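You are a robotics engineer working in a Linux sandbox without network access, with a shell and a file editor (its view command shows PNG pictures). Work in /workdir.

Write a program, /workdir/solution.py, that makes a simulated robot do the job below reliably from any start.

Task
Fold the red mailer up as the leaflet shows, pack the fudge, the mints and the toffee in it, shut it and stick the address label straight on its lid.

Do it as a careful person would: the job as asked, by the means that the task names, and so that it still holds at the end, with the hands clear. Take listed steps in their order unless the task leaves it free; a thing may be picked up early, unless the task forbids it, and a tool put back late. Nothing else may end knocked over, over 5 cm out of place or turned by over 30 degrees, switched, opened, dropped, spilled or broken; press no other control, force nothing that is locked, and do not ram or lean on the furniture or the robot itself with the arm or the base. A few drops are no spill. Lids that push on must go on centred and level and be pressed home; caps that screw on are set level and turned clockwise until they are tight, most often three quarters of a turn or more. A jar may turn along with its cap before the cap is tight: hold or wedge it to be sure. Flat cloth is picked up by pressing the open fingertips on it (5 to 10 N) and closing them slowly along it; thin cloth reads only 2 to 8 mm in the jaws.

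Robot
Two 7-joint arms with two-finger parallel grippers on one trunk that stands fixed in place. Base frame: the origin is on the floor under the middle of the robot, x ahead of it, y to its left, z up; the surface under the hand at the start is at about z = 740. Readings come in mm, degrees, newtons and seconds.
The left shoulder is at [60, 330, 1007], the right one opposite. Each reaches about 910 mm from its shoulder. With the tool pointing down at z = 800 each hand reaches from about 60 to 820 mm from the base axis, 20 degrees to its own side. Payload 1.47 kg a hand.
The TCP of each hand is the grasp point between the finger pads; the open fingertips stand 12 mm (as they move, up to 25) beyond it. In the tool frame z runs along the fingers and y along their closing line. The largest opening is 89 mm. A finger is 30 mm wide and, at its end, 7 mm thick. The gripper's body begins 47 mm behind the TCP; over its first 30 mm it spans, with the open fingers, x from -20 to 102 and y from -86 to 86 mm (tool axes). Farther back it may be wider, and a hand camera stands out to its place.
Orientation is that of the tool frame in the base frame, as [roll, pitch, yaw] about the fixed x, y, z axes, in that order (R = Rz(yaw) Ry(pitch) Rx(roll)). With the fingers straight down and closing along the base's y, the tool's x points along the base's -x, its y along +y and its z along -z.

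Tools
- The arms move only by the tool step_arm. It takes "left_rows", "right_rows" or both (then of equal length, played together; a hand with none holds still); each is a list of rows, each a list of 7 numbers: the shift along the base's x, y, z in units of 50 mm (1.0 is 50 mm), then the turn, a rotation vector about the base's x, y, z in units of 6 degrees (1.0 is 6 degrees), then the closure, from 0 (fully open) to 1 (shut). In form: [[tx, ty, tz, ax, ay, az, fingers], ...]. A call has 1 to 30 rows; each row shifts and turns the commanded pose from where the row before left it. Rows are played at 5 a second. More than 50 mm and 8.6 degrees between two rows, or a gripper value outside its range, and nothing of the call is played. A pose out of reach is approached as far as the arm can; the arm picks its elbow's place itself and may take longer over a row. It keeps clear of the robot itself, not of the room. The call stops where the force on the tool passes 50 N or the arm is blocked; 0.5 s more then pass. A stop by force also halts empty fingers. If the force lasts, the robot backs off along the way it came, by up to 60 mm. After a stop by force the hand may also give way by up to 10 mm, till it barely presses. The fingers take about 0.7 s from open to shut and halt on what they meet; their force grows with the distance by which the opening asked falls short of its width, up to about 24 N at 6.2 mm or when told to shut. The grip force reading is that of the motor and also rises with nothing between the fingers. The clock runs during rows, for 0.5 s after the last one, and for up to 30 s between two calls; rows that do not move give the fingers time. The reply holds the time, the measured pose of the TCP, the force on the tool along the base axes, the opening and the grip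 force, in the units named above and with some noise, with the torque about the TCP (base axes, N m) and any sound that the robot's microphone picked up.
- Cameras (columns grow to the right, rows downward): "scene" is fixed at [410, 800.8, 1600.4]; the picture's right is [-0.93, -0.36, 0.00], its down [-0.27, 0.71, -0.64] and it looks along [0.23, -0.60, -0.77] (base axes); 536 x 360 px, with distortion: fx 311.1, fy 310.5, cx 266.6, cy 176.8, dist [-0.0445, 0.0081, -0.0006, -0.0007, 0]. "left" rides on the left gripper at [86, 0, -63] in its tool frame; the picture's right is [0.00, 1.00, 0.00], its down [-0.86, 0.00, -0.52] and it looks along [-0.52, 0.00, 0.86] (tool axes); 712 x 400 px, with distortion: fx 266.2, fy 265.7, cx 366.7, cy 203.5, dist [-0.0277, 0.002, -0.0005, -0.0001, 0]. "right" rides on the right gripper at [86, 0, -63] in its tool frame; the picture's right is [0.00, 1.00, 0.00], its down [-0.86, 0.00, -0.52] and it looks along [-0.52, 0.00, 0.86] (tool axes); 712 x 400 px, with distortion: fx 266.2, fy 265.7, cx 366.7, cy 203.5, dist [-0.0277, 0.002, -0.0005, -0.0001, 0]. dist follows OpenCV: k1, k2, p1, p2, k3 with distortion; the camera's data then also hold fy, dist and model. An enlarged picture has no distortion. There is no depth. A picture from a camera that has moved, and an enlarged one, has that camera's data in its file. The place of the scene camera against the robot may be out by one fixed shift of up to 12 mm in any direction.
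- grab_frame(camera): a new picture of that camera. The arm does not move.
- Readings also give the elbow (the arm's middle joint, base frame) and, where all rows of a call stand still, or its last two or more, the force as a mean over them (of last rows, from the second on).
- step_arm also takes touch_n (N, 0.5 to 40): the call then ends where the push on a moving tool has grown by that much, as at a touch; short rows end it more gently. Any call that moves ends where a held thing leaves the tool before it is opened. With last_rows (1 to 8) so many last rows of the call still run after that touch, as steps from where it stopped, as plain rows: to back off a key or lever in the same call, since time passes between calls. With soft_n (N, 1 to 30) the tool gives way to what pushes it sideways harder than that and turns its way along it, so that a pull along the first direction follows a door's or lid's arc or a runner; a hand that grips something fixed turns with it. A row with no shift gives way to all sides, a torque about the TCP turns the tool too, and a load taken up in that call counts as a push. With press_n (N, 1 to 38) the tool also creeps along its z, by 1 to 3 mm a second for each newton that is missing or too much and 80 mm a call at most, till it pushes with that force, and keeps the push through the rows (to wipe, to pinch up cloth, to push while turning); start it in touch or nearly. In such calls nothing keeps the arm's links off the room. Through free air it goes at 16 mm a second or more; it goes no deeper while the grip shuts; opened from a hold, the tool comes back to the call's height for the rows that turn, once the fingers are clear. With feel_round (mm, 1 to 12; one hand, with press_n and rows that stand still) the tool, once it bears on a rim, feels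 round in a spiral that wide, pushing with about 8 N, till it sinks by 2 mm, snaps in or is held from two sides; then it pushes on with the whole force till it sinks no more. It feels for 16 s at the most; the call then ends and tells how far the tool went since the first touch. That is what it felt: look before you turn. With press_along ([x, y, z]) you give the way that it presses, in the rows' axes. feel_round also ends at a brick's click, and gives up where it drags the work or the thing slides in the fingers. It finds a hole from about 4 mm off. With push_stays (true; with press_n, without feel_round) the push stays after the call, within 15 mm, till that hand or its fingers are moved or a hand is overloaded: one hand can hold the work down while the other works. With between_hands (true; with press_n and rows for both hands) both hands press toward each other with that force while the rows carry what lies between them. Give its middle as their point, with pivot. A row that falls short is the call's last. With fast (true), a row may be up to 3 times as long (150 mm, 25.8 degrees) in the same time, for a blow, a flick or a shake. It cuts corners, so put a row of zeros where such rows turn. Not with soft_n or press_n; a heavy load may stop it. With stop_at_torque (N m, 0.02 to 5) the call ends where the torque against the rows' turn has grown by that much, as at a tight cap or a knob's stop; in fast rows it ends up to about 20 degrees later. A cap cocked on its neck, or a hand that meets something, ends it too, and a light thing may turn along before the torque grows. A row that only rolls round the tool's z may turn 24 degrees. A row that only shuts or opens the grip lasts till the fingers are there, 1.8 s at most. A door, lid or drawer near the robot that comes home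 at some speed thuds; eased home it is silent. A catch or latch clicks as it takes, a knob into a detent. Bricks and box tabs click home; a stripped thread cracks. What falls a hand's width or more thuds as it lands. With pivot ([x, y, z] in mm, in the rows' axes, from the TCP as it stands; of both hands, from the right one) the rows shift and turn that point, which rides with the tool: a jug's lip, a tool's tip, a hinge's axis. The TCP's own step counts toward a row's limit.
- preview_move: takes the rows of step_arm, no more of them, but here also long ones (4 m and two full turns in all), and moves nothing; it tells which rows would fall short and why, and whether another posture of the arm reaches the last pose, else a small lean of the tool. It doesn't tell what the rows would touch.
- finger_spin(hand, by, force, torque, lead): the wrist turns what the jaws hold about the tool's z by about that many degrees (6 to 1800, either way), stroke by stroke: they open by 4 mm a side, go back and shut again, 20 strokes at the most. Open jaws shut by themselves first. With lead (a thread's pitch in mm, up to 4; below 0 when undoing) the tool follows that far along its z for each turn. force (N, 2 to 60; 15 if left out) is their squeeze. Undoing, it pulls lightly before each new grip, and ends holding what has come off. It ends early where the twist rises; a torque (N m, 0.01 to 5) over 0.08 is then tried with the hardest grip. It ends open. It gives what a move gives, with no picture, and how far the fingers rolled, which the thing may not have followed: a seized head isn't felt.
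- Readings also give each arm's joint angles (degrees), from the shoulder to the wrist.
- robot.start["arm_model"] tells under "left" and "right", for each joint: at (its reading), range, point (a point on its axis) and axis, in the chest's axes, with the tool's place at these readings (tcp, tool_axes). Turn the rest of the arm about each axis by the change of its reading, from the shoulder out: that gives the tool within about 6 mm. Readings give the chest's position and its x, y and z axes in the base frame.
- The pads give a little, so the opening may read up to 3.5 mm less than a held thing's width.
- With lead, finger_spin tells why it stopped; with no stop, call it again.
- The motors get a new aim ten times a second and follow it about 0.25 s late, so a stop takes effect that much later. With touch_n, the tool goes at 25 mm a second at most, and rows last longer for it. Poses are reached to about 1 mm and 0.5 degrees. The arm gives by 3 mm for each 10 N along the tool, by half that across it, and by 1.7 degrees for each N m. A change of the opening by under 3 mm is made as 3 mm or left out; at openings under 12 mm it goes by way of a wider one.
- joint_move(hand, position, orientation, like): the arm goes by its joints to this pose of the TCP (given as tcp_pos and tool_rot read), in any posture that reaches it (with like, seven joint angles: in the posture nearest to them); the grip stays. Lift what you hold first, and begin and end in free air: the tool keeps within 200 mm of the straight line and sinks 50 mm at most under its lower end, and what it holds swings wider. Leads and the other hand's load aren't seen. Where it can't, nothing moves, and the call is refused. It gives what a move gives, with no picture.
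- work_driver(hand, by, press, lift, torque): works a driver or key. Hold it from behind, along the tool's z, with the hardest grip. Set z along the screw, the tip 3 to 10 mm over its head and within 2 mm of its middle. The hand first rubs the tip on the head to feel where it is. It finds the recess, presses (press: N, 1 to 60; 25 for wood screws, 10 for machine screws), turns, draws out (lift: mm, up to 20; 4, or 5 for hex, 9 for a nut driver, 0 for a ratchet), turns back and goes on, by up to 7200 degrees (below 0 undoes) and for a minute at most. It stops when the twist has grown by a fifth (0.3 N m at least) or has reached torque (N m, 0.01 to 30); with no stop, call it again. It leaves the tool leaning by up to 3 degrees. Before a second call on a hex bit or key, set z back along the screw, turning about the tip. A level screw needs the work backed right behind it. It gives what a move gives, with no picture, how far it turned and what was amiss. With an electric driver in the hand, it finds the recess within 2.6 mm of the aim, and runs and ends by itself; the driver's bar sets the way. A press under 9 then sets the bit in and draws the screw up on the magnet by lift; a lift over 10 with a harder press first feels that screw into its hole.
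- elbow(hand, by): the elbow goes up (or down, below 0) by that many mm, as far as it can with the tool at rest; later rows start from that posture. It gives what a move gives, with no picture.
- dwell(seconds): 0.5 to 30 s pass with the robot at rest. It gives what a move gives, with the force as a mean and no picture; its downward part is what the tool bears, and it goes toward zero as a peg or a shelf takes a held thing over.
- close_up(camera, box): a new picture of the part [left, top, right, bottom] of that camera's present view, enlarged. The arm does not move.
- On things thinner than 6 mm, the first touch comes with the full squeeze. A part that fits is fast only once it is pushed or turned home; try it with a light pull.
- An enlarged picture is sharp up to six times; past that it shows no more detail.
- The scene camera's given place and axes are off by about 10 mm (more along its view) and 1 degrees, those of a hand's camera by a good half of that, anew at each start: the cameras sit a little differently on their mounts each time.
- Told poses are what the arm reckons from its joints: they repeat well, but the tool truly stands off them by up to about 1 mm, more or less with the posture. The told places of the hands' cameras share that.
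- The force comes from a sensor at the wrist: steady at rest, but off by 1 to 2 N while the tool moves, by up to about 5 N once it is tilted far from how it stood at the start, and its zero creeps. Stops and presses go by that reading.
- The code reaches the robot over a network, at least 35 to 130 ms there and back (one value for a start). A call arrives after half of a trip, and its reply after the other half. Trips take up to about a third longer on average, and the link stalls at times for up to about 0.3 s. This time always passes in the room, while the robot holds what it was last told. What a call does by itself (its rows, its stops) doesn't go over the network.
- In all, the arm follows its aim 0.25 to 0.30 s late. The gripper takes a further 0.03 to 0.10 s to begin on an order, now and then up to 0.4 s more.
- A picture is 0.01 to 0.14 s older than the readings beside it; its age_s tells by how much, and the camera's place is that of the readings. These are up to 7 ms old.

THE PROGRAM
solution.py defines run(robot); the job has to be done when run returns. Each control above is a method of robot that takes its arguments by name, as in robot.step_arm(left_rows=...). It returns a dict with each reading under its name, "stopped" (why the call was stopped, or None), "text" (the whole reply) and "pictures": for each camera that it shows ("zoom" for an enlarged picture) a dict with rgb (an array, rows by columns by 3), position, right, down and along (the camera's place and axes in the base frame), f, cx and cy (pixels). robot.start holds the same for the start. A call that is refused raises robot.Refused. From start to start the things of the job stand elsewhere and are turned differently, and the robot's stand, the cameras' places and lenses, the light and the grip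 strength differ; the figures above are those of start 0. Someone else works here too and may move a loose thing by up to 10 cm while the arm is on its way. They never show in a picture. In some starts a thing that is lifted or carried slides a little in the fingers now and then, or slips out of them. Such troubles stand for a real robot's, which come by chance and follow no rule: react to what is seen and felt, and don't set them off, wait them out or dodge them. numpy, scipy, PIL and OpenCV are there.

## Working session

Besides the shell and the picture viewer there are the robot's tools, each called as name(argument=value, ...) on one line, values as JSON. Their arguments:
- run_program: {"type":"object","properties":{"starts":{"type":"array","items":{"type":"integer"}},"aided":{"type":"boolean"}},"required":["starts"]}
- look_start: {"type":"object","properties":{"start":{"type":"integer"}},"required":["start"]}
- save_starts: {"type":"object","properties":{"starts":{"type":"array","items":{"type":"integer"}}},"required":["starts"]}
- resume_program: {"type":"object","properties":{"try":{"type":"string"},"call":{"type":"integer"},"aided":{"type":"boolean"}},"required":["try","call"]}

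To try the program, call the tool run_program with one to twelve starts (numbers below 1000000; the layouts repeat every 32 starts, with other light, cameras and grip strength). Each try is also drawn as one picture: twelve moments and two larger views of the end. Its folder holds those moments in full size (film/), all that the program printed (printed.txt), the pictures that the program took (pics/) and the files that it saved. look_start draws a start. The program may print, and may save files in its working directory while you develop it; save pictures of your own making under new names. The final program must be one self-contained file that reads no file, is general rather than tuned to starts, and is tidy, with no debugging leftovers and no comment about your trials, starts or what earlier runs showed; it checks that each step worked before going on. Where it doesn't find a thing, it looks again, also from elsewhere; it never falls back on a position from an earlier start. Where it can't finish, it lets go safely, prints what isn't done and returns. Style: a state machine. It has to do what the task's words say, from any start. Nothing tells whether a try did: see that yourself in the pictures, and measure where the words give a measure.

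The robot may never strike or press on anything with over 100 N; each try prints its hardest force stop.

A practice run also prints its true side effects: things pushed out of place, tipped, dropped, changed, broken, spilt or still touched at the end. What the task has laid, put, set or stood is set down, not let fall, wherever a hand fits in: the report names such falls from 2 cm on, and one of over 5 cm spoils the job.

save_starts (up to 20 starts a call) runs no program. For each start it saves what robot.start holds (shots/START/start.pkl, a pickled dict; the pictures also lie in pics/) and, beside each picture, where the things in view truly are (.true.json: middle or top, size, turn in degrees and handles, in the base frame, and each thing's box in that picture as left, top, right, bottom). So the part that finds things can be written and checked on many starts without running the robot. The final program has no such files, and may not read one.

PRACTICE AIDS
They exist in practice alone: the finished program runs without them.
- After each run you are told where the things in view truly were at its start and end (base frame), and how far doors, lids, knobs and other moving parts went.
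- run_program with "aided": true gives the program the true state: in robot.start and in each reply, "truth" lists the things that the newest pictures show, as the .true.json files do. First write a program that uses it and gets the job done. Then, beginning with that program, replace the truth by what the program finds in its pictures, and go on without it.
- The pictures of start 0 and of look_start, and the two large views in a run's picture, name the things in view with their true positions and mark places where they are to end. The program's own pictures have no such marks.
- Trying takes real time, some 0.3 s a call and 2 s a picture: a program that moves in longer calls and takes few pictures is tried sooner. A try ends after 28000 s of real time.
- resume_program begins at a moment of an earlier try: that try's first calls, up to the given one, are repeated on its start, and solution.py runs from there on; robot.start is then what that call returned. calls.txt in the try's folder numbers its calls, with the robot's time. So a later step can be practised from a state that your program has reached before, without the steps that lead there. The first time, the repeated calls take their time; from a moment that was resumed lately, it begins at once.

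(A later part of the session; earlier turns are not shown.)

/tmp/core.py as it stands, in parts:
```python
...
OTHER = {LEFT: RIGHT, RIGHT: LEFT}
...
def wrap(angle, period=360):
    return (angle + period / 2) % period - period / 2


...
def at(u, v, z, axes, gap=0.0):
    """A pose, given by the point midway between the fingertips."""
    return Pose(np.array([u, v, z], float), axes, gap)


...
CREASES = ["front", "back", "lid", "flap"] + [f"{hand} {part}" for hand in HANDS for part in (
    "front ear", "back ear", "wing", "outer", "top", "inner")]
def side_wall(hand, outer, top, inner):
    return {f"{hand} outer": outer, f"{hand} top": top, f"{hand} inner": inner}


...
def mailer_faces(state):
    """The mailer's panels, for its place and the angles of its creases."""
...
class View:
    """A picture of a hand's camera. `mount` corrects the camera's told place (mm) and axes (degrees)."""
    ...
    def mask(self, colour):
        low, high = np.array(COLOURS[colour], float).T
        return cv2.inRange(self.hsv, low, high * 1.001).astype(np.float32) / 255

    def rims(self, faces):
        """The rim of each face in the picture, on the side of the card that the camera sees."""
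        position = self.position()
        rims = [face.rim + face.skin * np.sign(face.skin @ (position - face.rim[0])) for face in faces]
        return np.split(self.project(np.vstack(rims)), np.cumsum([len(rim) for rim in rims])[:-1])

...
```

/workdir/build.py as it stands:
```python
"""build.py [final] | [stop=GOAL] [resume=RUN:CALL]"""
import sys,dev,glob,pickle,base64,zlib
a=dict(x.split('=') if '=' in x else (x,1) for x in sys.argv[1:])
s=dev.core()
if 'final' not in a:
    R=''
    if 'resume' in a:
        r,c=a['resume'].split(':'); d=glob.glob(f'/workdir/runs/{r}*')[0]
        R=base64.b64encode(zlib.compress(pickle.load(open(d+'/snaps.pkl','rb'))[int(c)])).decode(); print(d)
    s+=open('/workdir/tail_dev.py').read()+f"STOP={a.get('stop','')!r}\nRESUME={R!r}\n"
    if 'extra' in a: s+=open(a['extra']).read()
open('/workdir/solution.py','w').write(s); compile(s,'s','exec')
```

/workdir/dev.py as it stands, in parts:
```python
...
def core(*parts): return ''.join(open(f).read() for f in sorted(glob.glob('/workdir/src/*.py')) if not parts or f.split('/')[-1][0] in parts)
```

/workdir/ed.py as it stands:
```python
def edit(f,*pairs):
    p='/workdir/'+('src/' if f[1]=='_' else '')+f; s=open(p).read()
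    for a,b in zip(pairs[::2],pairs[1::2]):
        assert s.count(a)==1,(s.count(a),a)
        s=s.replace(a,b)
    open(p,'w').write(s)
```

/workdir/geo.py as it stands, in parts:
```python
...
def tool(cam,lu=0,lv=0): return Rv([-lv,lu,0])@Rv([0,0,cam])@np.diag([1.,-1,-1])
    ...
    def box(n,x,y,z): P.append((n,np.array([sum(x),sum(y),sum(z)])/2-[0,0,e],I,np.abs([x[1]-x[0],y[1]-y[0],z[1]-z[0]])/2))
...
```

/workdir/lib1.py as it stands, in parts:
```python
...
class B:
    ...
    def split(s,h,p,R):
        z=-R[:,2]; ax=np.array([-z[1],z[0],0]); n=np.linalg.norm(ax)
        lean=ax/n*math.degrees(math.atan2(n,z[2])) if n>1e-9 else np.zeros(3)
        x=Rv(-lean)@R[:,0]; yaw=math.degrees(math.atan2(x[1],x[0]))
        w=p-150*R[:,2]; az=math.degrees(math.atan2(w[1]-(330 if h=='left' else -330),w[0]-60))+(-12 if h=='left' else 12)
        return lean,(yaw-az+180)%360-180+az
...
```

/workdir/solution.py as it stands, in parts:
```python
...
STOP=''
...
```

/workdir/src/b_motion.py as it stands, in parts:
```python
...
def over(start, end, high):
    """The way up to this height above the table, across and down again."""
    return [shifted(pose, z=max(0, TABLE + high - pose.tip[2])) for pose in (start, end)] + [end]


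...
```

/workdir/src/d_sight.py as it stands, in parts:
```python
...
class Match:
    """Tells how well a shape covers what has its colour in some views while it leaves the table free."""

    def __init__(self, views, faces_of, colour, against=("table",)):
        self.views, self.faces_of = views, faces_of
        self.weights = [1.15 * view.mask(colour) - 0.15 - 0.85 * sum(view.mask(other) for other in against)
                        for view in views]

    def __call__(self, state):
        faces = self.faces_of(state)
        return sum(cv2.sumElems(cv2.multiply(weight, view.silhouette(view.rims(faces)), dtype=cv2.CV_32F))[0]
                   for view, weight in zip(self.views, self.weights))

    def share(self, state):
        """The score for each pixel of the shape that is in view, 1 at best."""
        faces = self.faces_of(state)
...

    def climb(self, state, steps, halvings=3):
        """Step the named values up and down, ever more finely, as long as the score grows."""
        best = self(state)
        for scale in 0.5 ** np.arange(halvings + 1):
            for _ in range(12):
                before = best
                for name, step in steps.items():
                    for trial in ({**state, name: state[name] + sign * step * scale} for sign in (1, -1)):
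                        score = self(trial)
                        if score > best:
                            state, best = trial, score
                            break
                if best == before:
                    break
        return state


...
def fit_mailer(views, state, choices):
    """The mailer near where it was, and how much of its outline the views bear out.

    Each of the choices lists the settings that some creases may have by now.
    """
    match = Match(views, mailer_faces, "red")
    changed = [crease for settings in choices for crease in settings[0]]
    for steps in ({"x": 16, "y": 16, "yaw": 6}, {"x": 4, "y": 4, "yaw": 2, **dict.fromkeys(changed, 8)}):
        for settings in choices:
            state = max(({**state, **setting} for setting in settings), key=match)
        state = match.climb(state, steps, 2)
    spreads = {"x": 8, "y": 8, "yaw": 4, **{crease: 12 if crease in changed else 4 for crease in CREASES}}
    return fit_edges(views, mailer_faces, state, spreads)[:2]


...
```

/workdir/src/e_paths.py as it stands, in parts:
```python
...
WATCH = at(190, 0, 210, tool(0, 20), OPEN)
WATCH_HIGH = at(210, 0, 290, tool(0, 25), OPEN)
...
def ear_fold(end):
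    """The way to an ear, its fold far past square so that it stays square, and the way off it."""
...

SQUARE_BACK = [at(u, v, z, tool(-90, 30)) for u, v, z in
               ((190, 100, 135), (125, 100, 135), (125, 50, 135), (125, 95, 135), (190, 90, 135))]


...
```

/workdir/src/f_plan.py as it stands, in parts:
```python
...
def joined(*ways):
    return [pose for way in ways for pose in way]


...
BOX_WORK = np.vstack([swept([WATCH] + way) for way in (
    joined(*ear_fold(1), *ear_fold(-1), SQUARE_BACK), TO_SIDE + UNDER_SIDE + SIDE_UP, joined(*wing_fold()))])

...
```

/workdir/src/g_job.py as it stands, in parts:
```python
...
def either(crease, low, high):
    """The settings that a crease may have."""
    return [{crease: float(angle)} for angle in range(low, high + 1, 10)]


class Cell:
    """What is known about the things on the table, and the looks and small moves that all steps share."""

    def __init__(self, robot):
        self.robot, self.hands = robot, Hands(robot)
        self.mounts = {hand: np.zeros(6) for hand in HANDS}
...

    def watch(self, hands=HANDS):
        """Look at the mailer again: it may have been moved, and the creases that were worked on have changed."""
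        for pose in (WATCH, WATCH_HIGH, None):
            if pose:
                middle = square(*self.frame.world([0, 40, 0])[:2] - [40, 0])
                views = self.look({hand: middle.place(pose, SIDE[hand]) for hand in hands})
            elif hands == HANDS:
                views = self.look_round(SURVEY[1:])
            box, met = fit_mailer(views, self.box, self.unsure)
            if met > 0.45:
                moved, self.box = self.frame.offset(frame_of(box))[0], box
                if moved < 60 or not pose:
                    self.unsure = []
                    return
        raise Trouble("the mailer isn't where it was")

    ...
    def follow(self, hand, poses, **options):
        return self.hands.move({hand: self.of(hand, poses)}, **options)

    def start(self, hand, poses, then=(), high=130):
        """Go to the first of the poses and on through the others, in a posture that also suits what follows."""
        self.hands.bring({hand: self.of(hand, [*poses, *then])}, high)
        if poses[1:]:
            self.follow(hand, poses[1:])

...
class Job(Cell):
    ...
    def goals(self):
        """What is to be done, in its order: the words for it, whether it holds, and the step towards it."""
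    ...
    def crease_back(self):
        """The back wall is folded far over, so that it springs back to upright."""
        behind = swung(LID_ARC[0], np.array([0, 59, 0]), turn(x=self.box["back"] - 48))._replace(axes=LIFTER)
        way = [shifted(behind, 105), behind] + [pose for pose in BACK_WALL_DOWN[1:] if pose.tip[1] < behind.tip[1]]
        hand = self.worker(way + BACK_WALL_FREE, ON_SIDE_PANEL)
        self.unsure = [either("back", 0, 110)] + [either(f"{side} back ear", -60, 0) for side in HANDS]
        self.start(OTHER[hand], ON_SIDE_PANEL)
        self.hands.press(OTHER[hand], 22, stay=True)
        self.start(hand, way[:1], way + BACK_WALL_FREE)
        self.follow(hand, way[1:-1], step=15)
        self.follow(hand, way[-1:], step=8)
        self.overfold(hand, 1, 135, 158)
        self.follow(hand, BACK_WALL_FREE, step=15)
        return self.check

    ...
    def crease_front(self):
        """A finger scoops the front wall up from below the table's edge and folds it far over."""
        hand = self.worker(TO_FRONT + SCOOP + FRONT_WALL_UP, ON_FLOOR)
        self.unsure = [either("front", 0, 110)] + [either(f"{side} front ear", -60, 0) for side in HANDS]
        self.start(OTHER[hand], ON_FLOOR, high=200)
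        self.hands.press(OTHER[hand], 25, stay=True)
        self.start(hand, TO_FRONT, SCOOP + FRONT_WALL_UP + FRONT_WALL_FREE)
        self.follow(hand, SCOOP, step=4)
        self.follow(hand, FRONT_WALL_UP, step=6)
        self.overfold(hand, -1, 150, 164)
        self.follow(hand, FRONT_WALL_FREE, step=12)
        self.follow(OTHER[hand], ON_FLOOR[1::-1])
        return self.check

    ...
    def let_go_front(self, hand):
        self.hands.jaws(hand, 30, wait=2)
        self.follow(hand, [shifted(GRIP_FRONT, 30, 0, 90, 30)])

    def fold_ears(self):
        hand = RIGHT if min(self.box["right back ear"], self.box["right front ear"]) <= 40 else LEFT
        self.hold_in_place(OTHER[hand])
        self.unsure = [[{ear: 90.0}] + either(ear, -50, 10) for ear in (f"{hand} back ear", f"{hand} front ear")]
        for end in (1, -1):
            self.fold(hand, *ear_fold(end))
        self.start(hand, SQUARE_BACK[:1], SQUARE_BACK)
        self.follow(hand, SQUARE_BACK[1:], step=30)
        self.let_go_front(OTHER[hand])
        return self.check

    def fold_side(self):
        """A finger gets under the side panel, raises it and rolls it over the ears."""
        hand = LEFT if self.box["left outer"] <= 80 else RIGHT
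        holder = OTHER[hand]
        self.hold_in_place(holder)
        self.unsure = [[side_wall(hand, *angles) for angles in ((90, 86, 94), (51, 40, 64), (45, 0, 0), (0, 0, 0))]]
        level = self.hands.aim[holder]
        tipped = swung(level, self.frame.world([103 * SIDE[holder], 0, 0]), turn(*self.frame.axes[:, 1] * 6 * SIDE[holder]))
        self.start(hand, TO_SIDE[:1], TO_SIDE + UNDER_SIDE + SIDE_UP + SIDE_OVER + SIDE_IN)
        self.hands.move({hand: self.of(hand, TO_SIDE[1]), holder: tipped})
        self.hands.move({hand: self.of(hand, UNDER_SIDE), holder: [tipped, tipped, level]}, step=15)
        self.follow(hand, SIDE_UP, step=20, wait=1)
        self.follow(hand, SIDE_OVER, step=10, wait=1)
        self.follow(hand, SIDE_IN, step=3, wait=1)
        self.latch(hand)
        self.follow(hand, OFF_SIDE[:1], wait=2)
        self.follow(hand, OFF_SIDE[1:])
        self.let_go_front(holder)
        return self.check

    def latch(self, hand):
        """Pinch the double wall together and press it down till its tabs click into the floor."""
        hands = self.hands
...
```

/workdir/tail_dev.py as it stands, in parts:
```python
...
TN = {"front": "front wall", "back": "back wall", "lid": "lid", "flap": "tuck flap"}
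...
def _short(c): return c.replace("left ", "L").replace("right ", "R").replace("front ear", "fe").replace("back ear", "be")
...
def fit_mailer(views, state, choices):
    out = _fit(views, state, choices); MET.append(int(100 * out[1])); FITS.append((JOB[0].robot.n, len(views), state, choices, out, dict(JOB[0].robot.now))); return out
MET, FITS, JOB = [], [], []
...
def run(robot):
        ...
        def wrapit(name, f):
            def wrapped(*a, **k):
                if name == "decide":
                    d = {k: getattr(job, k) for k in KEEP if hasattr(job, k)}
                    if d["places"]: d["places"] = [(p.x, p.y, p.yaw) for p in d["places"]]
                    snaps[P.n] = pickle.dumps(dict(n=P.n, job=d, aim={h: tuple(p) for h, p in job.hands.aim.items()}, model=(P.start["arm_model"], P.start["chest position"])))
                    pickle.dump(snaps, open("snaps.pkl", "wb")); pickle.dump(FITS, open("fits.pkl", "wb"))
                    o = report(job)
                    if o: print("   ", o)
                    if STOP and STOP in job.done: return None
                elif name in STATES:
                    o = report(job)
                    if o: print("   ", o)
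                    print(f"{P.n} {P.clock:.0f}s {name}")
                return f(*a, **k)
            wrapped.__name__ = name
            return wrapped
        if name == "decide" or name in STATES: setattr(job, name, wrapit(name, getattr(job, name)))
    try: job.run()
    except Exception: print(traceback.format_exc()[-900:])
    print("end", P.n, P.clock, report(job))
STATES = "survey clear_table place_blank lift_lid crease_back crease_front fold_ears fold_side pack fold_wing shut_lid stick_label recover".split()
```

View /workdir/pics/m.png

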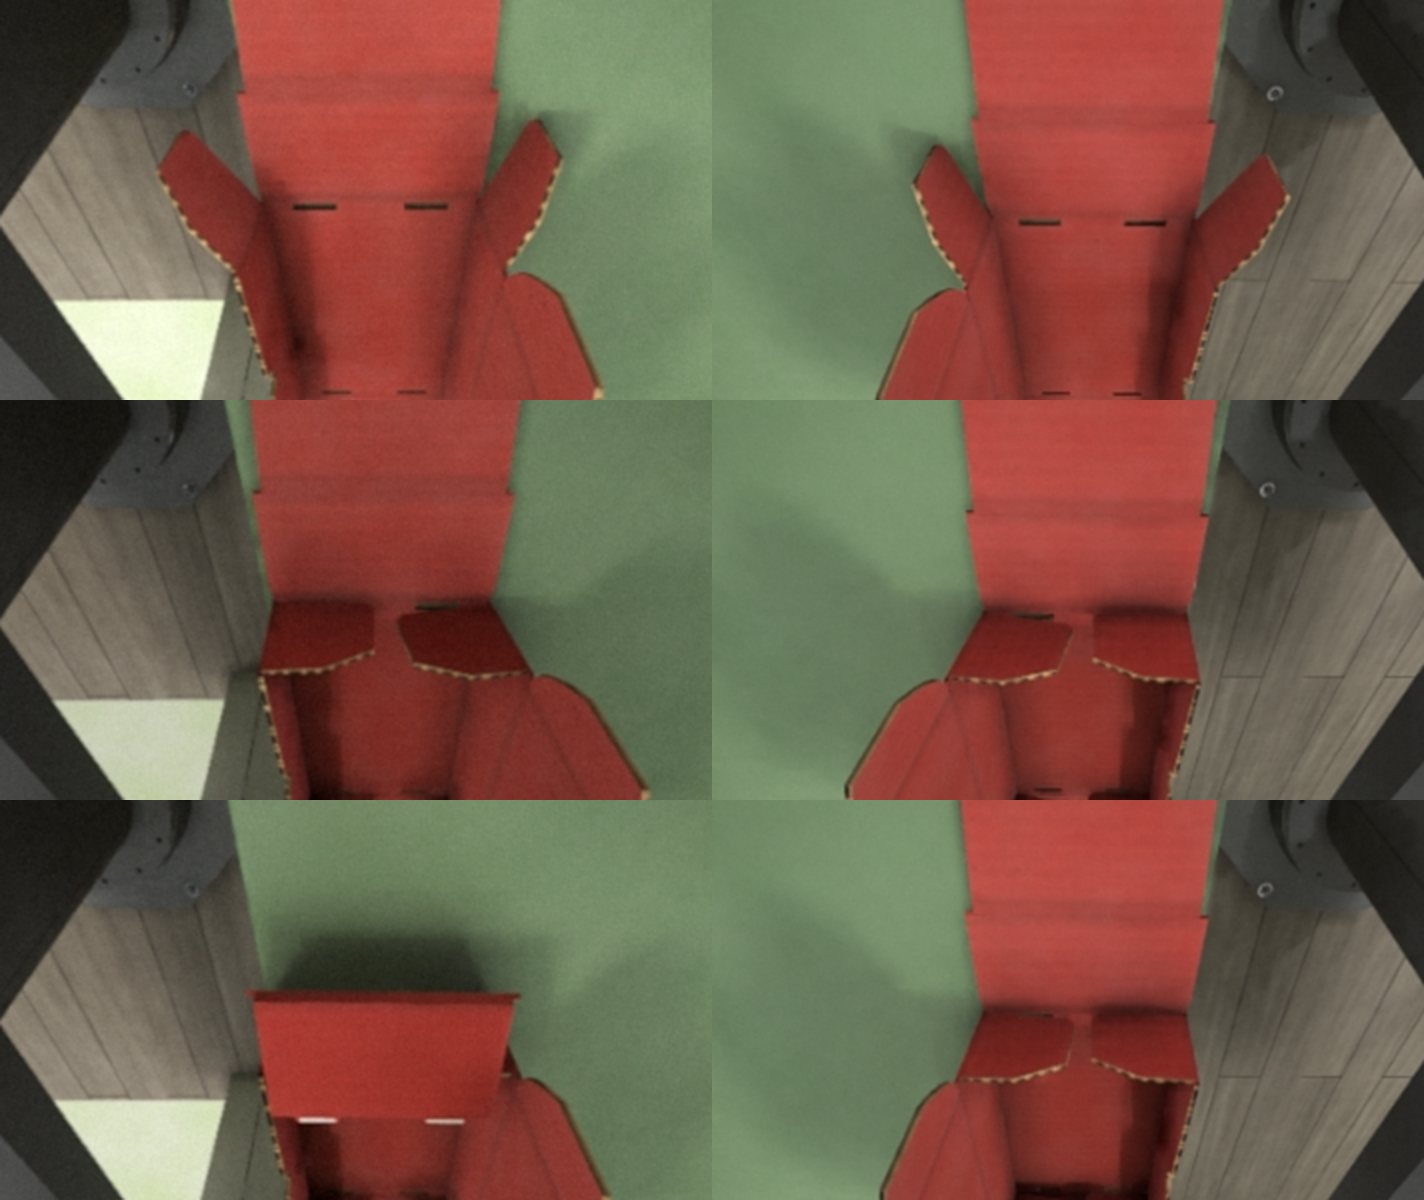

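```bash
cd /workdir && cat data.py | head -30; cat > fits.py <<'E'
"""fits.py RUNglob [first] : refit saved mailer fits against truth"""
import sys,glob,pickle,json,dev,time
from PIL import Image
exec(dev.core())
exec(''.join(l for l in open('tail_dev.py').read().split('class Proxy')[0]))
def load(f):
    p=json.load(open(f[:-4]+'.json')); p['rgb']=np.asarray(Image.open(f).convert('RGB')); return p
def grabs(d):
    ns=[int(l.split()[0]) for l in open(d+'/log.txt') if ' grab_ ' in l or ' close ' in l]
    fs=[f for f in sorted(glob.glob(d+'/pics/*.png'),key=lambda f:int(f.split('/')[-1].split('_')[0])) if '/000_' not in f]
    if len(fs)!=len(ns): print('!! pics',len(fs),'grabs',len(ns))
    return dict(zip(ns,fs))
def mounts(d):
    s=pickle.load(open(d+'/snaps.pkl','rb')); return pickle.loads(s[max(s)])['job']['mounts']
def cases(pat):
    for d in sorted(glob.glob('runs/'+pat)):
        G,M=grabs(d),mounts(d)
        for n,k,state,choices,out,T in pickle.load(open(d+'/fits.pkl','rb')):
            ns=sorted(x for x in G if x<=n)[-k:]
            if ns[-1]!=n: continue
            yield d,n,[View(load(G[x]),M['left' if 'left' in G[x] else 'right']) for x in ns],state,choices,out,T
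def tr(T): return {c:T['red mailer '+TN[c]]['now'] for c in CREASES if 'red mailer '+TN[c] in T}
def show(b,T,lim=7):
    t=T.get('red mailer'); o=f"err({b['x']-t['centre'][0]:.0f},{b['y']-t['centre'][1]:.0f},{wrap(b['yaw']-t['yaw']):.0f})" if t else ''
    return o+''.join(f" {_short(c)}={b[c]:.0f}/{v:.0f}" for c,v in tr(T).items() if abs(b[c]-v)>lim)
def overlay(views,b,sc=1):
    ims=[]
    for v in views:
        im=cv2.resize(np.uint8(v.rgb),None,fx=sc,fy=sc,interpolation=cv2.INTER_CUBIC)
        for r in v.rims(mailer_faces(b)): cv2.polylines(im,[np.int32(((r+.5)*sc-.5)*16)],True,(255,255,0),1,cv2.LINE_AA,4)
        ims.append(im)
    return np.hstack(ims)
E
python3 - <<'E'
exec(open('/workdir/fits.py').read())
for d,n,views,state,choices,out,T in cases('055*'):
    print(d[-7:],n,len(views),int(out[1]*100),show(out[0],T))
E
```

```text
import json,glob,numpy as np
from PIL import Image
def pic(path):
    c=json.load(open(path.replace('.png','.json'))); c['rgb']=np.array(Image.open(path).convert('RGB'))
    for k in ('position','right','down','along','dist'):
        if k in c: c[k]=np.array(c[k],float)
    return c
def truth(s):
    T={}
    for f in glob.glob(f'/workdir/shots/{s%32}/pics/*.true.json'):
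        for t in json.load(open(f))['things']: T[t['name']]=t
    return T
def survey(s,run=51):
    fs=[f for f in sorted(glob.glob(f'/workdir/runs/{run:03d}_start{s}/pics/*.png')) if 'scene' not in f]
    return [(f.split('_')[-1][:-4],pic(f)) for f in fs]
STARTS=[4,8,10,28,2,14,1,13,29,3,16,7]
_start0 24 2 98 err(-75,-89,-5)
_start0 33 2 99 err(-31,-22,-2)
_start0 42 2 99 err(-12,-6,-2)
_start0 53 2 99 err(-0,0,-0)
_start0 67 2 93 err(0,0,-0)
_start0 86 2 98 err(1,0,-0)
_start0 105 2 77 err(1,0,-0) front=-21/84 Lfe=-13/-34 Rfe=-10/-34
_start0 108 2 77 err(12,3,0) Lfe=-13/-34 Rfe=-11/-34
_start0 117 2 77 err(-0,1,-1) front=-20/84 Lfe=-14/-34 Rfe=-11/-34
_start0 139 2 96 err(0,-1,-1)
_start0 163 2 92 err(1,1,-0) Rfe=72/90
_start0 185 2 88 err(0,0,-0) Lfe=102/91 Rfe=72/90
_start0 221 2 85 err(-0,1,-0) Lfe=102/90 Ltop=64/37 Linner=123/71 Rfe=72/90
_start0 263 2 86 err(-0,1,-0) Lfe=102/91 Linner=91/71 Rfe=72/90
_start0 300 2 80 err(-1,1,0) Lfe=102/91 Linner=113/58 Rfe=72/90
_start0 337 2 82 err(0,-0,0) Lfe=102/91 Ltop=45/37 Linner=61/71 Rfe=73/90
_start0 374 2 85 err(0,0,-0) Lfe=102/91 Linner=61/69 Rfe=73/90
_start0 411 2 92 err(-0,1,-0) Lfe=102/91 Rfe=73/90
_start0 448 2 87 err(0,1,-0) Lfe=102/90 Ltop=44/37 Linner=64/71 Rfe=73/90
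_start0 485 2 88 err(-0,1,-0) Lfe=102/91 Rfe=73/90
_start0 522 2 90 err(-0,1,-0) Lfe=102/91 Ltop=40/29 Linner=43/57 Rfe=73/90
_start4 22 2 85 err(-59,45,-29)
_start4 33 2 88 err(-21,10,-12)
_start4 42 2 89 err(-10,4,-6)
_start4 51 2 90 err(-6,2,-4)
_start4 60 2 90 err(0,2,-0)
_start4 76 2 80 err(1,2,0)
_start4 95 2 93 err(1,1,-0)
_start4 114 2 74 err(1,2,-0) front=54/85 Lfe=-3/-36 Rfe=1/-36
_start4 136 2 77 err(1,2,0) front=63/94 Lfe=-1/-43 Rfe=2/-43
_start4 157 2 75 err(2,1,-0) front=64/95 Lfe=-1/-44 Rfe=0/-44
_start4 179 2 72 err(1,1,0) front=64/95 Lfe=-1/-44 Rfe=1/-44
_start4 202 2 74 err(1,2,-0) front=61/93 Lfe=-2/-45 Rfe=1/-45
_start4 224 2 73 err(1,2,-1) front=60/92 Lfe=-3/-45 Rfe=1/-45
_start4 246 2 86 err(88,1,0)
_start4 252 1 82 err(1,-3,-0)
_start4 271 2 83 err(1,2,-0) Rfe=58/90
_start4 293 2 79 err(1,2,-0) Lfe=123/90 Rfe=58/90
_start4 329 2 83 err(1,-0,-0) Lfe=123/90 Linner=112/72 Rfe=58/90
_start4 366 2 78 err(1,-0,0) Lfe=123/90 Louter=86/41 Ltop=86/37 Linner=94/72 Rfe=58/90
_start4 402 2 63 err(3,-1,0) Lfe=123/90 Louter=84/42 Ltop=86/37 Linner=94/72 Rfe=59/90
_start4 439 2 70 err(2,0,0) Lfe=123/90 Louter=83/43 Ltop=86/37 Linner=94/72 Rfe=59/90 Rtop=21/39 Rinner=48/31
_start4 477 2 52 err(3,-0,0) Lfe=123/90 Louter=83/43 Ltop=86/37 Linner=94/71 Rfe=59/86 Router=44/29 Rtop=-0/52 Rinner=0/46
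_start4 513 2 57 err(1,-1,0) Lfe=123/90 Louter=82/43 Ltop=86/37 Linner=94/71 Rfe=59/93 Router=26/14 Rtop=19/87 Rinner=8/93
_start4 549 2 55 err(2,-1,0) Lfe=123/90 Louter=81/43 Ltop=86/37 Linner=94/71 Rfe=59/93 Router=25/14 Rtop=15/87 Rinner=12/92
_start4 585 2 58 err(-19,0,0) Lfe=123/90 Louter=79/43 Ltop=86/37 Linner=94/72 Rfe=59/93 Router=24/14 Rtop=16/87 Rinner=13/93
_start4 591 1 47 err(3,16,0) Lfe=123/90 Linner=94/72 Rfe=59/93 Router=24/15 Rtop=16/87 Rinner=13/92
_start4 624 2 54 err(2,-1,-0) Lfe=123/90 Louter=63/9 Ltop=134/55 Rfe=59/96 Router=25/18 Rtop=19/86 Rinner=15/91
```

```bash
cd /workdir && python3 - <<'E'
exec(open('/workdir/fits.py').read())
rows=[]
for d,n,views,state,choices,out,T in cases('055_start4'):
    if n in (114,366):
        b={**out[0],**tr(T)}
        im=overlay(views,b); m=np.hstack([np.dstack([v.mask('red'),v.mask('table'),v.mask('dark')]) for v in views])
        rows+=[im[:330],np.uint8(m*255)[:330]]
Image.fromarray(np.vstack(rows)).save('pics/m.png')
E
```

```text
(no output)
```

View /workdir/pics/m.png

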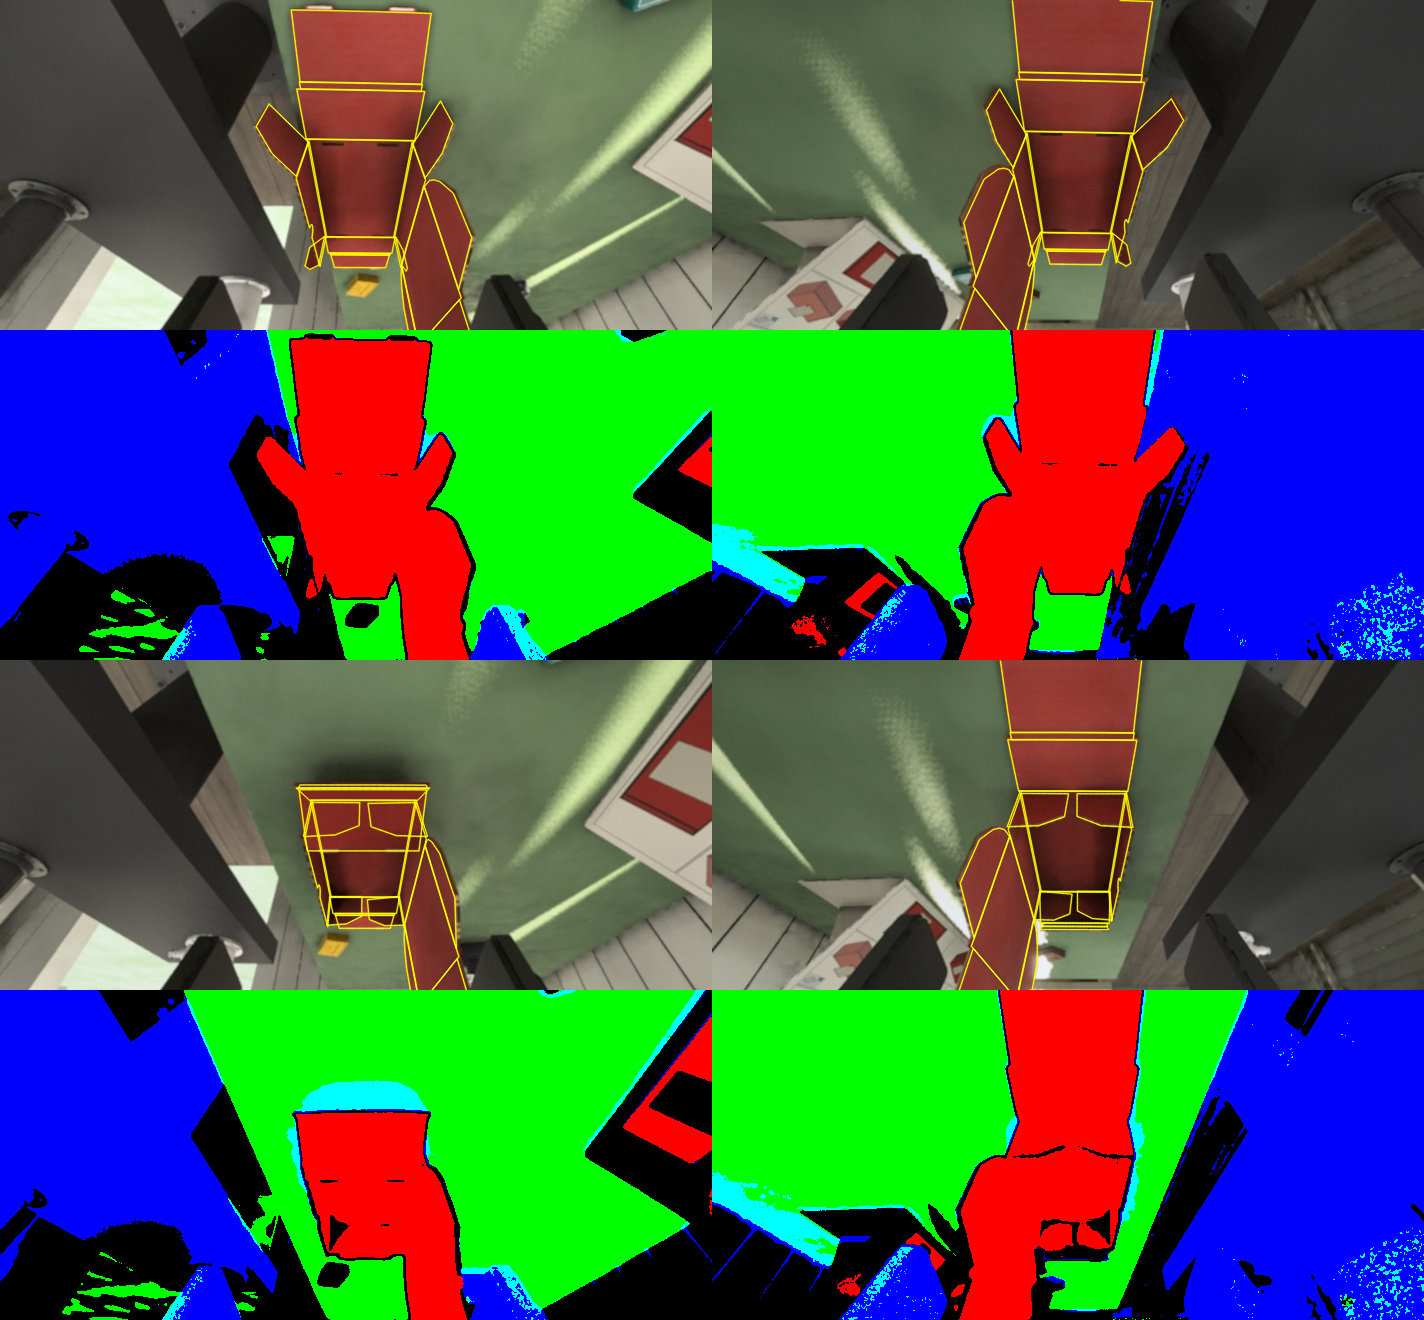

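```bash
cd /workdir && python3 - <<'E'
from ed import edit
edit('d_sight.py','''    """Tells how well a shape covers what has its colour in some views while it leaves the table free."""

    def __init__(self, views, faces_of, colour, against=("table",)):
        self.views, self.faces_of = views, faces_of
        self.weights = [1.15 * view.mask(colour) - 0.15 - 0.85 * sum(view.mask(other) for other in against)
                        for view in views]
''','''    """Tells how well a shape covers what has its colour in some views while it leaves the table free."""

    def __init__(self, views, faces_of, colour, against=("table",), otherwise=0.15):
        self.views, self.faces_of = views, faces_of
        self.weights = [(1 + otherwise) * view.mask(colour) - otherwise
                        - (1 - otherwise) * sum(view.mask(other) for other in against) for view in views]
''','''    def climb(self, state, steps, halvings=3):
        """Step the named values up and down, ever more finely, as long as the score grows."""''','''    def climb(self, state, steps, halvings=3, gain=0):
        """Step the named values up and down, ever more finely, as long as the score grows by the gain."""''',
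'if score > best:','if score > best + gain * scale:',
'''    match = Match(views, mailer_faces, "red")
    changed = [crease for settings in choices for crease in settings[0]]
    for steps in ({"x": 16, "y": 16, "yaw": 6}, {"x": 4, "y": 4, "yaw": 2, **dict.fromkeys(changed, 8)}):
        for settings in choices:
            state = max(({**state, **setting} for setting in settings), key=match)
        state = match.climb(state, steps, 2)
    spreads = {"x": 8, "y": 8, "yaw": 4, **{crease: 12 if crease in changed else 4 for crease in CREASES}}
''','''    match = Match(views, mailer_faces, "red", otherwise=0.7)
    for step in (16, 4):
        for settings in choices:
            likely = sorted(({**state, **setting} for setting in settings), key=match)[-3:]
            state = max((match.climb(trial, dict.fromkeys(settings[0], 8), 1, 60) for trial in likely), key=match)
        state = match.climb(state, {"x": step, "y": step, "yaw": step / 2.5}, 2)
    changed = [crease for settings in choices for crease in settings[0]]
    spreads = {"x": 8, "y": 8, "yaw": 4, **{crease: 6 if crease in changed else 3 for crease in CREASES}}
''')
s=open('tail_dev.py').read()
s=s.replace("len(views), state, choices, out, dict(JOB[0].robot.now))","len(views), dict(state), choices, (dict(out[0]), out[1]), dict(JOB[0].robot.now))").replace("fold_ears fold_side","fold_ears square_back fold_side")
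open('tail_dev.py','w').write(s)
E
cat > t.py <<'E'
exec(open('/workdir/fits.py').read())
def wall(name): return [[{name: float(a), f"left {name} ear": e, f"right {name} ear": e} for a in range(0,111,10) for e in (0.,-20.,-40.)]]
prev={}
for d,n,views,state,choices,out,T in cases('055*'):
    if n<60 or n>440 or len(views)<2: prev[d]={**out[0],**tr(T)}; continue
    st={**state,**{c:prev[d][c] for c in CREASES}}
    if choices and 'front' in choices[0][0]: choices=wall('front')
    if choices and len(choices[0][0])==3 and 'outer' in list(choices[0][0])[0]:
        h=list(choices[0][0])[0].split()[0]; choices=[[side_wall(h,*a) for a in ((90,86,94),(55,37,68),(40,37,68),(45,0,0),(0,0,0))]]
    t=time.time(); b,met=fit_mailer(views,st,choices); prev[d]={**prev[d],**tr(T)}
    print(d[-1:],n,int(met*100),show(b,T),f'{time.time()-t:.1f}s')
E
python3 t.py
```

```text
0 67 93 err(0,0,-0) 0.5s
0 86 98 err(1,0,-0) 0.9s
0 105 95 err(1,0,-0) 1.1s
0 108 96 err(0,0,-0) 0.2s
0 117 95 err(-0,1,-1) 0.2s
0 139 95 err(0,-1,-1) 1.1s
0 163 91 err(1,1,-0) 0.6s
0 185 88 err(0,0,-0) 0.7s
0 221 81 err(-1,1,-0) Louter=97/52 Ltop=86/37 Linner=94/71 0.8s
0 263 88 err(-0,0,-0) 0.8s
0 300 91 err(-0,1,-0) 0.8s
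0 337 81 err(0,-0,0) 0.8s
0 374 86 err(0,0,-0) 0.8s
0 411 92 err(-0,1,-0) 0.7s
4 60 90 err(0,2,-0) 0.2s
4 76 80 err(1,2,0) 0.5s
4 95 93 err(1,1,-0) 1.0s
4 114 91 err(1,2,-0) 1.1s
4 136 92 err(1,2,0) 1.0s
4 157 90 err(1,1,-0) 1.0s
4 179 88 err(1,1,0) 1.0s
4 202 90 err(1,2,-0) 1.0s
4 224 89 err(1,2,-1) 1.0s
4 246 87 err(1,2,-0) 1.0s
4 271 84 err(1,2,-0) 0.7s
4 293 79 err(1,1,-0) 0.7s
4 329 69 err(1,2,-0) Louter=81/52 Ltop=84/36 Linner=94/72 0.7s
4 366 83 err(1,-0,0) 0.7s
4 402 72 err(2,-1,0) 0.7s
4 439 80 err(1,0,0) Rtop=19/39 Rinner=50/31 0.8s
```

```bash
cd /workdir && python3 - <<'E'
from ed import edit
edit('e_paths.py','''SQUARE_BACK = [at(u, v, z, tool(-90, 30)) for u, v, z in
               ((190, 100, 135), (125, 100, 135), (125, 50, 135), (125, 95, 135), (190, 90, 135))]
''','''BEHIND_LID = [at(u, v, z, tool(-90, 45)) for u, v, z in ((190, 120, 135), (85, 120, 115), (85, 63, 115))]
''')
edit('g_job.py','''    return [{crease: float(angle)} for angle in range(low, high + 1, 10)]
''','''    return [{crease: float(angle)} for angle in range(low, high + 1, 10)]


def wall_settings(wall):
    """The same for the front or back wall, whose ears splay out when it is folded far over."""
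    return [{**setting, **{f"{hand} {wall} ear": ear for hand in HANDS}}
            for setting in either(wall, 0, 110) for ear in (0.0, -20.0, -40.0)]
''','''[either("back", 0, 110)] + [either(f"{side} back ear", -60, 0) for side in HANDS]''','[wall_settings("back")]',
'''[either("front", 0, 110)] + [either(f"{side} front ear", -60, 0) for side in HANDS]''','[wall_settings("front")]',
'''    def watch(self, hands=HANDS):
        """Look at the mailer again: it may have been moved, and the creases that were worked on have changed."""
        for pose in (WATCH, WATCH_HIGH, None):
''','''    def watch(self, hands=HANDS, glance=()):
        """Look at the mailer again: it may have been moved, and the creases that were worked on have changed."""
        glances = [self.view(hand) for hand in glance]
        for pose in (WATCH, WATCH_HIGH, None):
''','''            box, met = fit_mailer(views, self.box, self.unsure)
''','''            box, met = fit_mailer(views + glances * (pose is WATCH), self.box, self.unsure)
''','''        self.start(hand, SQUARE_BACK[:1], SQUARE_BACK)
        self.follow(hand, SQUARE_BACK[1:], step=30)
        self.let_go_front(OTHER[hand])
        return self.check
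''','''        self.square_back(hand)
        self.let_go_front(OTHER[hand])
        return self.check

    def square_back(self, hand):
        """Push the back wall upright, so that its ears lie on the floor."""
        self.unsure.append(either("back", 70, 90))
        self.start(hand, BEHIND_LID[:1], BEHIND_LID)
        self.follow(hand, BEHIND_LID[1:], step=20, wait=3)
        self.follow(hand, BEHIND_LID[1::-1], step=30)
''','''((90, 86, 94), (51, 40, 64), (45, 0, 0), (0, 0, 0))]]
''','''((90, 86, 94), (55, 37, 68), (40, 37, 68), (45, 0, 0), (0, 0, 0))]]
        if self.box["back"] < 86:
            self.square_back(hand)
''','''        self.let_go_front(holder)
        return self.check

    def latch''','''        self.let_go_front(holder)
        self.watch(glance=[hand])
        return self.decide

    def latch''')
edit('f_plan.py','joined(*ear_fold(1), *ear_fold(-1), SQUARE_BACK)','joined(*ear_fold(1), *ear_fold(-1), BEHIND_LID)')
s=open('tail_dev.py').read()
s=s.replace("fold_ears square_back fold_side","fold_ears fold_side").replace("if STOP and STOP in job.done: return None","if STOP and STOP in job.done or sum(job.visits[g[0]] > MOST for g in job.goals()): return None")
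open('tail_dev.py','w').write(s)
s=open('build.py').read()
s=s.replace('''RESUME={R!r}\\n"''','''RESUME={R!r}\\nMOST={a.get('most',4)}\\n"''').replace("[int(c)])).decode(); print(d)","[int(c)])).decode(); print(d,'resume call',int(c)-sum('REFUSED' in l and int(l.split()[0])<=int(c) for l in open(d+'/log.txt')))")
open('build.py','w').write(s)
E
python3 build.py resume=055_start0:185 most=3; grep -n "visits" tail_dev.py | cut -c1-120; python3 - <<'E'
import dev
exec(dev.core())
import geo,inspect
print(inspect.getsource(geo.report)[:600])
E
```

```text
/workdir/runs/055_start0 resume call 185
45:KEEP = ("mounts", "box", "edge", "easel", "label", "sweets", "packed", "unsure", "places", "labelled", "done", "visit
77:                    if STOP and STOP in job.done or sum(job.visits[g[0]] > MOST for g in job.goals()): return None
def report(tag,pose,A,other=None,lim=12):
    c=clear(pose,A,other); print(tag,np.round(pose[0]),' '.join(f'{a}/{b}:{d:.1f}' for (a,b),d in sorted(c.items(),key=lambda x:x[1]) if d<lim))
```

```bash
cd /workdir && python3 - <<'E'
s=open('tail_dev.py').read()
s=s.replace("    try: job.run()\n","    try:\n        if saved: job.watch()\n        job.run()\n")
open('tail_dev.py','w').write(s)
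E
python3 build.py most=3
```

```text
(no output)
```

run_program(starts=[0,10], aided=true)

```text
start 0: the program ran to its end; ended at 786 s after 332 calls; force stops 0; side effects: none; picture: runs/056_start0/film.png
truly, at the start (base frame, mm): red mailer middle [525.0, 89.0, 741.0], turned -85.0 degrees; fudge middle [573.0, 452.0, 749.0], turned 178.0 degrees; red mailer inside top [529.0, 90.0, 743.0], turned -85.0 degrees; mints middle [502.0, 538.0, 749.0], turned -22.0 degrees; toffee middle [504.0, -200.0, 749.0], turned -159.0 degrees; address label middle [749.0, -229.0, 810.0], turned -56.0 degrees; red mailer right wall top middle [540.0, -75.0, 741.0], turned to 0.0 degrees (shut 90.0, open 0.0); red mailer right outer wall middle [537.0, -43.0, 741.0], turned to -0.0 degrees (shut 90.0, open 0.0); red mailer right inner wall middle [543.0, -107.0, 741.0], turned to 0.0 degrees (shut 90.0, open 0.0); red mailer right back ear middle [623.0, -28.0, 741.0], turned to 0.0 degrees (shut 90.0, open 0.0); red mailer right front ear middle [450.0, -44.0, 741.0], turned to -0.0 degrees (shut 90.0, open 0.0); red mailer left front ear middle [426.0, 206.0, 741.0], turned to -0.0 degrees (shut 90.0, open 0.0); red mailer right lid wing middle [710.0, -7.0, 741.0], turned to 0.0 degrees (shut 90.0, open 0.0); red mailer back wall middle [612.0, 97.0, 741.0], turned to -0.0 degrees (shut 90.0, open 0.0); red mailer front wall middle [437.0, 81.0, 741.0], turned to 0.0 degrees (shut 90.0, open 0.0); red mailer left inner wall middle [506.0, 285.0, 741.0], turned to 0.0 degrees (shut 90.0, open 0.0)
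truly, at the end (base frame, mm): red mailer middle [439.0, -4.0, 741.0], turned -90.0 degrees; fudge middle [573.0, 452.0, 749.0], turned 178.0 degrees; red mailer inside top [443.0, -5.0, 743.0], turned -90.0 degrees; mints middle [502.0, 538.0, 749.0], turned -22.0 degrees; toffee middle [559.0, -296.0, 749.0], turned -159.0 degrees; address label middle [749.0, -229.0, 810.0], turned -56.0 degrees; red mailer right lid wing middle [513.0, -118.0, 857.0], turned to 0.9 degrees (shut 90.0, open 0.0); red mailer left lid wing middle [514.0, 108.0, 857.0], turned to 0.1 degrees (shut 90.0, open 0.0); red mailer left inner wall middle [440.0, 119.0, 809.0], turned to 60.6 degrees (shut 90.0, open 0.0); red mailer left wall top middle [440.0, 140.0, 787.0], turned to 31.3 degrees (shut 90.0, open 0.0); red mailer tuck flap middle [525.0, -5.0, 938.0], turned to -0.0 degrees (shut 90.0, open 0.0); red mailer right inner wall middle [438.0, -201.0, 742.0], turned to 0.0 degrees (shut 90.0, open 0.0); red mailer right front ear middle [403.0, -104.0, 771.0], turned to 90.1 degrees (shut 90.0, open 0.0); red mailer right wall top middle [438.0, -169.0, 742.0], turned to 0.1 degrees (shut 90.0, open 0.0); red mailer left outer wall middle [440.0, 119.0, 763.0], turned to 46.0 degrees (shut 90.0, open 0.0); red mailer left front ear middle [404.0, 96.0, 771.0], turned to 90.3 degrees (shut 90.0, open 0.0)
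truly, parts that move: red mailer right wall top turns from 90 (shut) to 0 (open) degrees: 0 at the start, 0 to 0.2 on the way, 0.1 at the end; red mailer right outer wall turns from 90 (shut) to 0 (open) degrees: -0 at the start, -0 to 5.8 on the way, 0.3 at the end; red mailer right inner wall turns from 90 (shut) to 0 (open) degrees: 0 at the start, 0 to 0.1 on the way, 0 at the end; red mailer right back ear turns from 90 (shut) to 0 (open) degrees: 0 at the start, -42.6 to 167.7 on the way, 86.6 at the end; red mailer right front ear turns from 90 (shut) to 0 (open) degrees: -0 at the start, -74.9 to 172 on the way, 90.1 at the end; red mailer left front ear turns from 90 (shut) to 0 (open) degrees: -0 at the start, -74.9 to 172 on the way, 90.3 at the end; red mailer right lid wing turns from 90 (shut) to 0 (open) degrees: 0 at the start, 0 to 1.5 on the way, 0.9 at the end; red mailer back wall turns from 90 (shut) to 0 (open) degrees: -0 at the start, -1.3 to 153.6 on the way, 82.2 at the end
0 0s survey
11 14s clear_table
21 34s clear_table
21 34s place_blank
     met[98, 99, 99, 98] (452,0,-90) err(-1,0,-1)
53 76s lift_lid
     met[92] (453,-0,-91) err(0,1,-1) back=44/45
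67 117s crease_back
     met[97] (444,-2,-94) err(-0,0,-1) back=87/87 Lbe=-21/-21 Rbe=-20/-21
86 168s crease_front
     met[96] (439,-3,-90) err(-0,-0,-0) front=84/84 Lfe=-35/-35 Rfe=-36/-35
105 218s fold_ears
     met[96] (440,-4,-91) err(-0,-0,-1) Rfe=90/91 Rbe=90/87
128 275s fold_ears
     met[93] (439,-4,-91) err(0,-0,0) Lfe=90/90 Lbe=90/88
151 333s fold_side
     met[89] (439,-4,-91) err(0,0,0) back=82/82 Louter=52/52 Ltop=40/38 Linner=71/71
188 410s fold_side
     met[88] (440,-4,-91) err(1,0,-0) Louter=41/41 Ltop=45/38 Linner=63/71
229 529s fold_side
     met[91] (440,-4,-91) err(1,0,0)
293 671s fold_side
     met[91] (439,-4,-91) err(0,-0,-1) Louter=47/46 Ltop=28/31 Linner=62/61
Not done: fold the side walls, pack the sweets, fold the wings, shut the lid, stick on the label
end 332 786.2

start 10: the program ran to its end; ended at 787 s after 340 calls; force stops 0; side effects: none; picture: runs/056_start10/film.png
truly, at the start (base frame, mm): red mailer middle [502.0, 115.0, 741.0], turned -114.0 degrees; fudge middle [477.0, 410.0, 749.0], turned -41.0 degrees; red mailer inside top [506.0, 114.0, 743.0], turned -114.0 degrees; mints middle [634.0, 503.0, 749.0], turned 98.0 degrees; toffee middle [409.0, -132.0, 749.0], turned -3.0 degrees; address label middle [660.0, -145.0, 810.0], turned -93.0 degrees; red mailer left front ear middle [475.0, 266.0, 742.0], turned to -0.0 degrees (shut 90.0, open 0.0); red mailer left wall top middle [570.0, 266.0, 742.0], turned to -0.0 degrees (shut 90.0, open 0.0); red mailer left outer wall middle [556.0, 236.0, 742.0], turned to -0.0 degrees (shut 90.0, open 0.0); red mailer left inner wall middle [583.0, 295.0, 742.0], turned to -0.0 degrees (shut 90.0, open 0.0); red mailer front wall middle [422.0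, 151.0, 741.0], turned to 0.0 degrees (shut 90.0, open 0.0); red mailer right wall top middle [434.0, -35.0, 741.0], turned to 0.0 degrees (shut 90.0, open 0.0); red mailer right outer wall middle [448.0, -6.0, 741.0], turned to 0.0 degrees (shut 90.0, open 0.0); red mailer right inner wall middle [421.0, -64.0, 741.0], turned to 0.0 degrees (shut 90.0, open 0.0); red mailer left back ear middle [633.0, 195.0, 741.0], turned to 0.0 degrees (shut 90.0, open 0.0); red mailer right back ear middle [529.0, -35.0, 741.0], turned to 0.0 degrees (shut 90.0, open 0.0)
truly, at the end (base frame, mm): red mailer middle [416.0, 3.0, 741.0], turned -88.0 degrees; fudge middle [477.0, 410.0, 749.0], turned -41.0 degrees; red mailer inside top [420.0, 3.0, 743.0], turned -88.0 degrees; mints middle [634.0, 503.0, 749.0], turned 98.0 degrees; toffee middle [509.0, -303.0, 749.0], turned -3.0 degrees; address label middle [660.0, -145.0, 810.0], turned -93.0 degrees; red mailer left lid wing middle [487.0, 118.0, 857.0], turned to -0.2 degrees (shut 90.0, open 0.0); red mailer right lid wing middle [493.0, -108.0, 857.0], turned to 0.3 degrees (shut 90.0, open 0.0); red mailer left inner wall middle [412.0, 127.0, 802.0], turned to 68.7 degrees (shut 90.0, open 0.0); red mailer left wall top middle [412.0, 151.0, 783.0], turned to 37.9 degrees (shut 90.0, open 0.0); red mailer tuck flap middle [500.0, 5.0, 938.0], turned to 0.2 degrees (shut 90.0, open 0.0); red mailer right inner wall middle [421.0, -194.0, 743.0], turned to 0.2 degrees (shut 90.0, open 0.0); red mailer left outer wall middle [412.0, 128.0, 761.0], turned to 41.0 degrees (shut 90.0, open 0.0); red mailer left back ear middle [450.0, 105.0, 772.0], turned to 87.1 degrees (shut 90.0, open 0.0); red mailer left front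 ear middle [378.0, 102.0, 771.0], turned to 90.4 degrees (shut 90.0, open 0.0); red mailer right wall top middle [420.0, -162.0, 742.0], turned to 0.1 degrees (shut 90.0, open 0.0)
truly, parts that move: red mailer left front ear turns from 90 (shut) to 0 (open) degrees: -0 at the start, -75.3 to 172 on the way, 90.4 at the end; red mailer left wall top turns from 90 (shut) to 0 (open) degrees: -0 at the start, -0 to 70.1 on the way, 37.9 at the end; red mailer left outer wall turns from 90 (shut) to 0 (open) degrees: -0 at the start, -0 to 90.5 on the way, 41 at the end; red mailer left inner wall turns from 90 (shut) to 0 (open) degrees: -0 at the start, -0 to 122.2 on the way, 68.7 at the end; red mailer front wall turns from 90 (shut) to 0 (open) degrees: 0 at the start, -4.8 to 160.4 on the way, 85.5 at the end; red mailer right wall top turns from 90 (shut) to 0 (open) degrees: 0 at the start, -0.5 to 0.1 on the way, 0.1 at the end; red mailer right outer wall turns from 90 (shut) to 0 (open) degrees: 0 at the start, -0.1 to 5.9 on the way, 0.5 at the end; red mailer right inner wall turns from 90 (shut) to 0 (open) degrees: 0 at the start, 0 to 0.5 on the way, 0.2 at the end
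0 0s survey
11 17s clear_table
21 38s clear_table
21 38s place_blank
     met[98, 98, 99, 98, 99] (404,72,-92) err(0,-1,0)
62 92s lift_lid
     met[88] (401,71,-93) err(0,-0,-0) back=43/44
78 135s crease_back
     met[95] (391,72,-90) err(0,-1,-0) back=85/151 Lbe=-15/-15 Rbe=-17/-15
93 171s place_blank
     met[95, 94] (397,71,-90) err(-0,-1,0) back=83/85
107 189s crease_front
     met[93] (391,70,-87) err(0,-1,0) front=84/84 Lfe=-35/-35 Rfe=-36/-35
126 237s fold_ears
     met[78, 92] (415,2,-90) err(0,0,0) Rfe=89/90 Rbe=89/86
152 301s fold_ears
     met[90] (416,2,-90) err(-0,-0,0) Lfe=90/90 Lbe=89/87
175 357s fold_side
     met[84] (416,2,-89) err(0,-0,-0) Louter=51/52 Ltop=33/39 Linner=69/69
216 434s fold_side
     met[80] (417,2,-89) err(1,-1,-0) back=77/77 Louter=40/41 Linner=78/69
257 553s fold_side
     met[82] (416,2,-89) err(0,-1,0) back=82/82
298 668s fold_side
     met[82] (416,2,-88) err(0,-1,-0)
Not done: fold the side walls, pack the sweets, fold the wings, shut the lid, stick on the label
end 340 787.5
```

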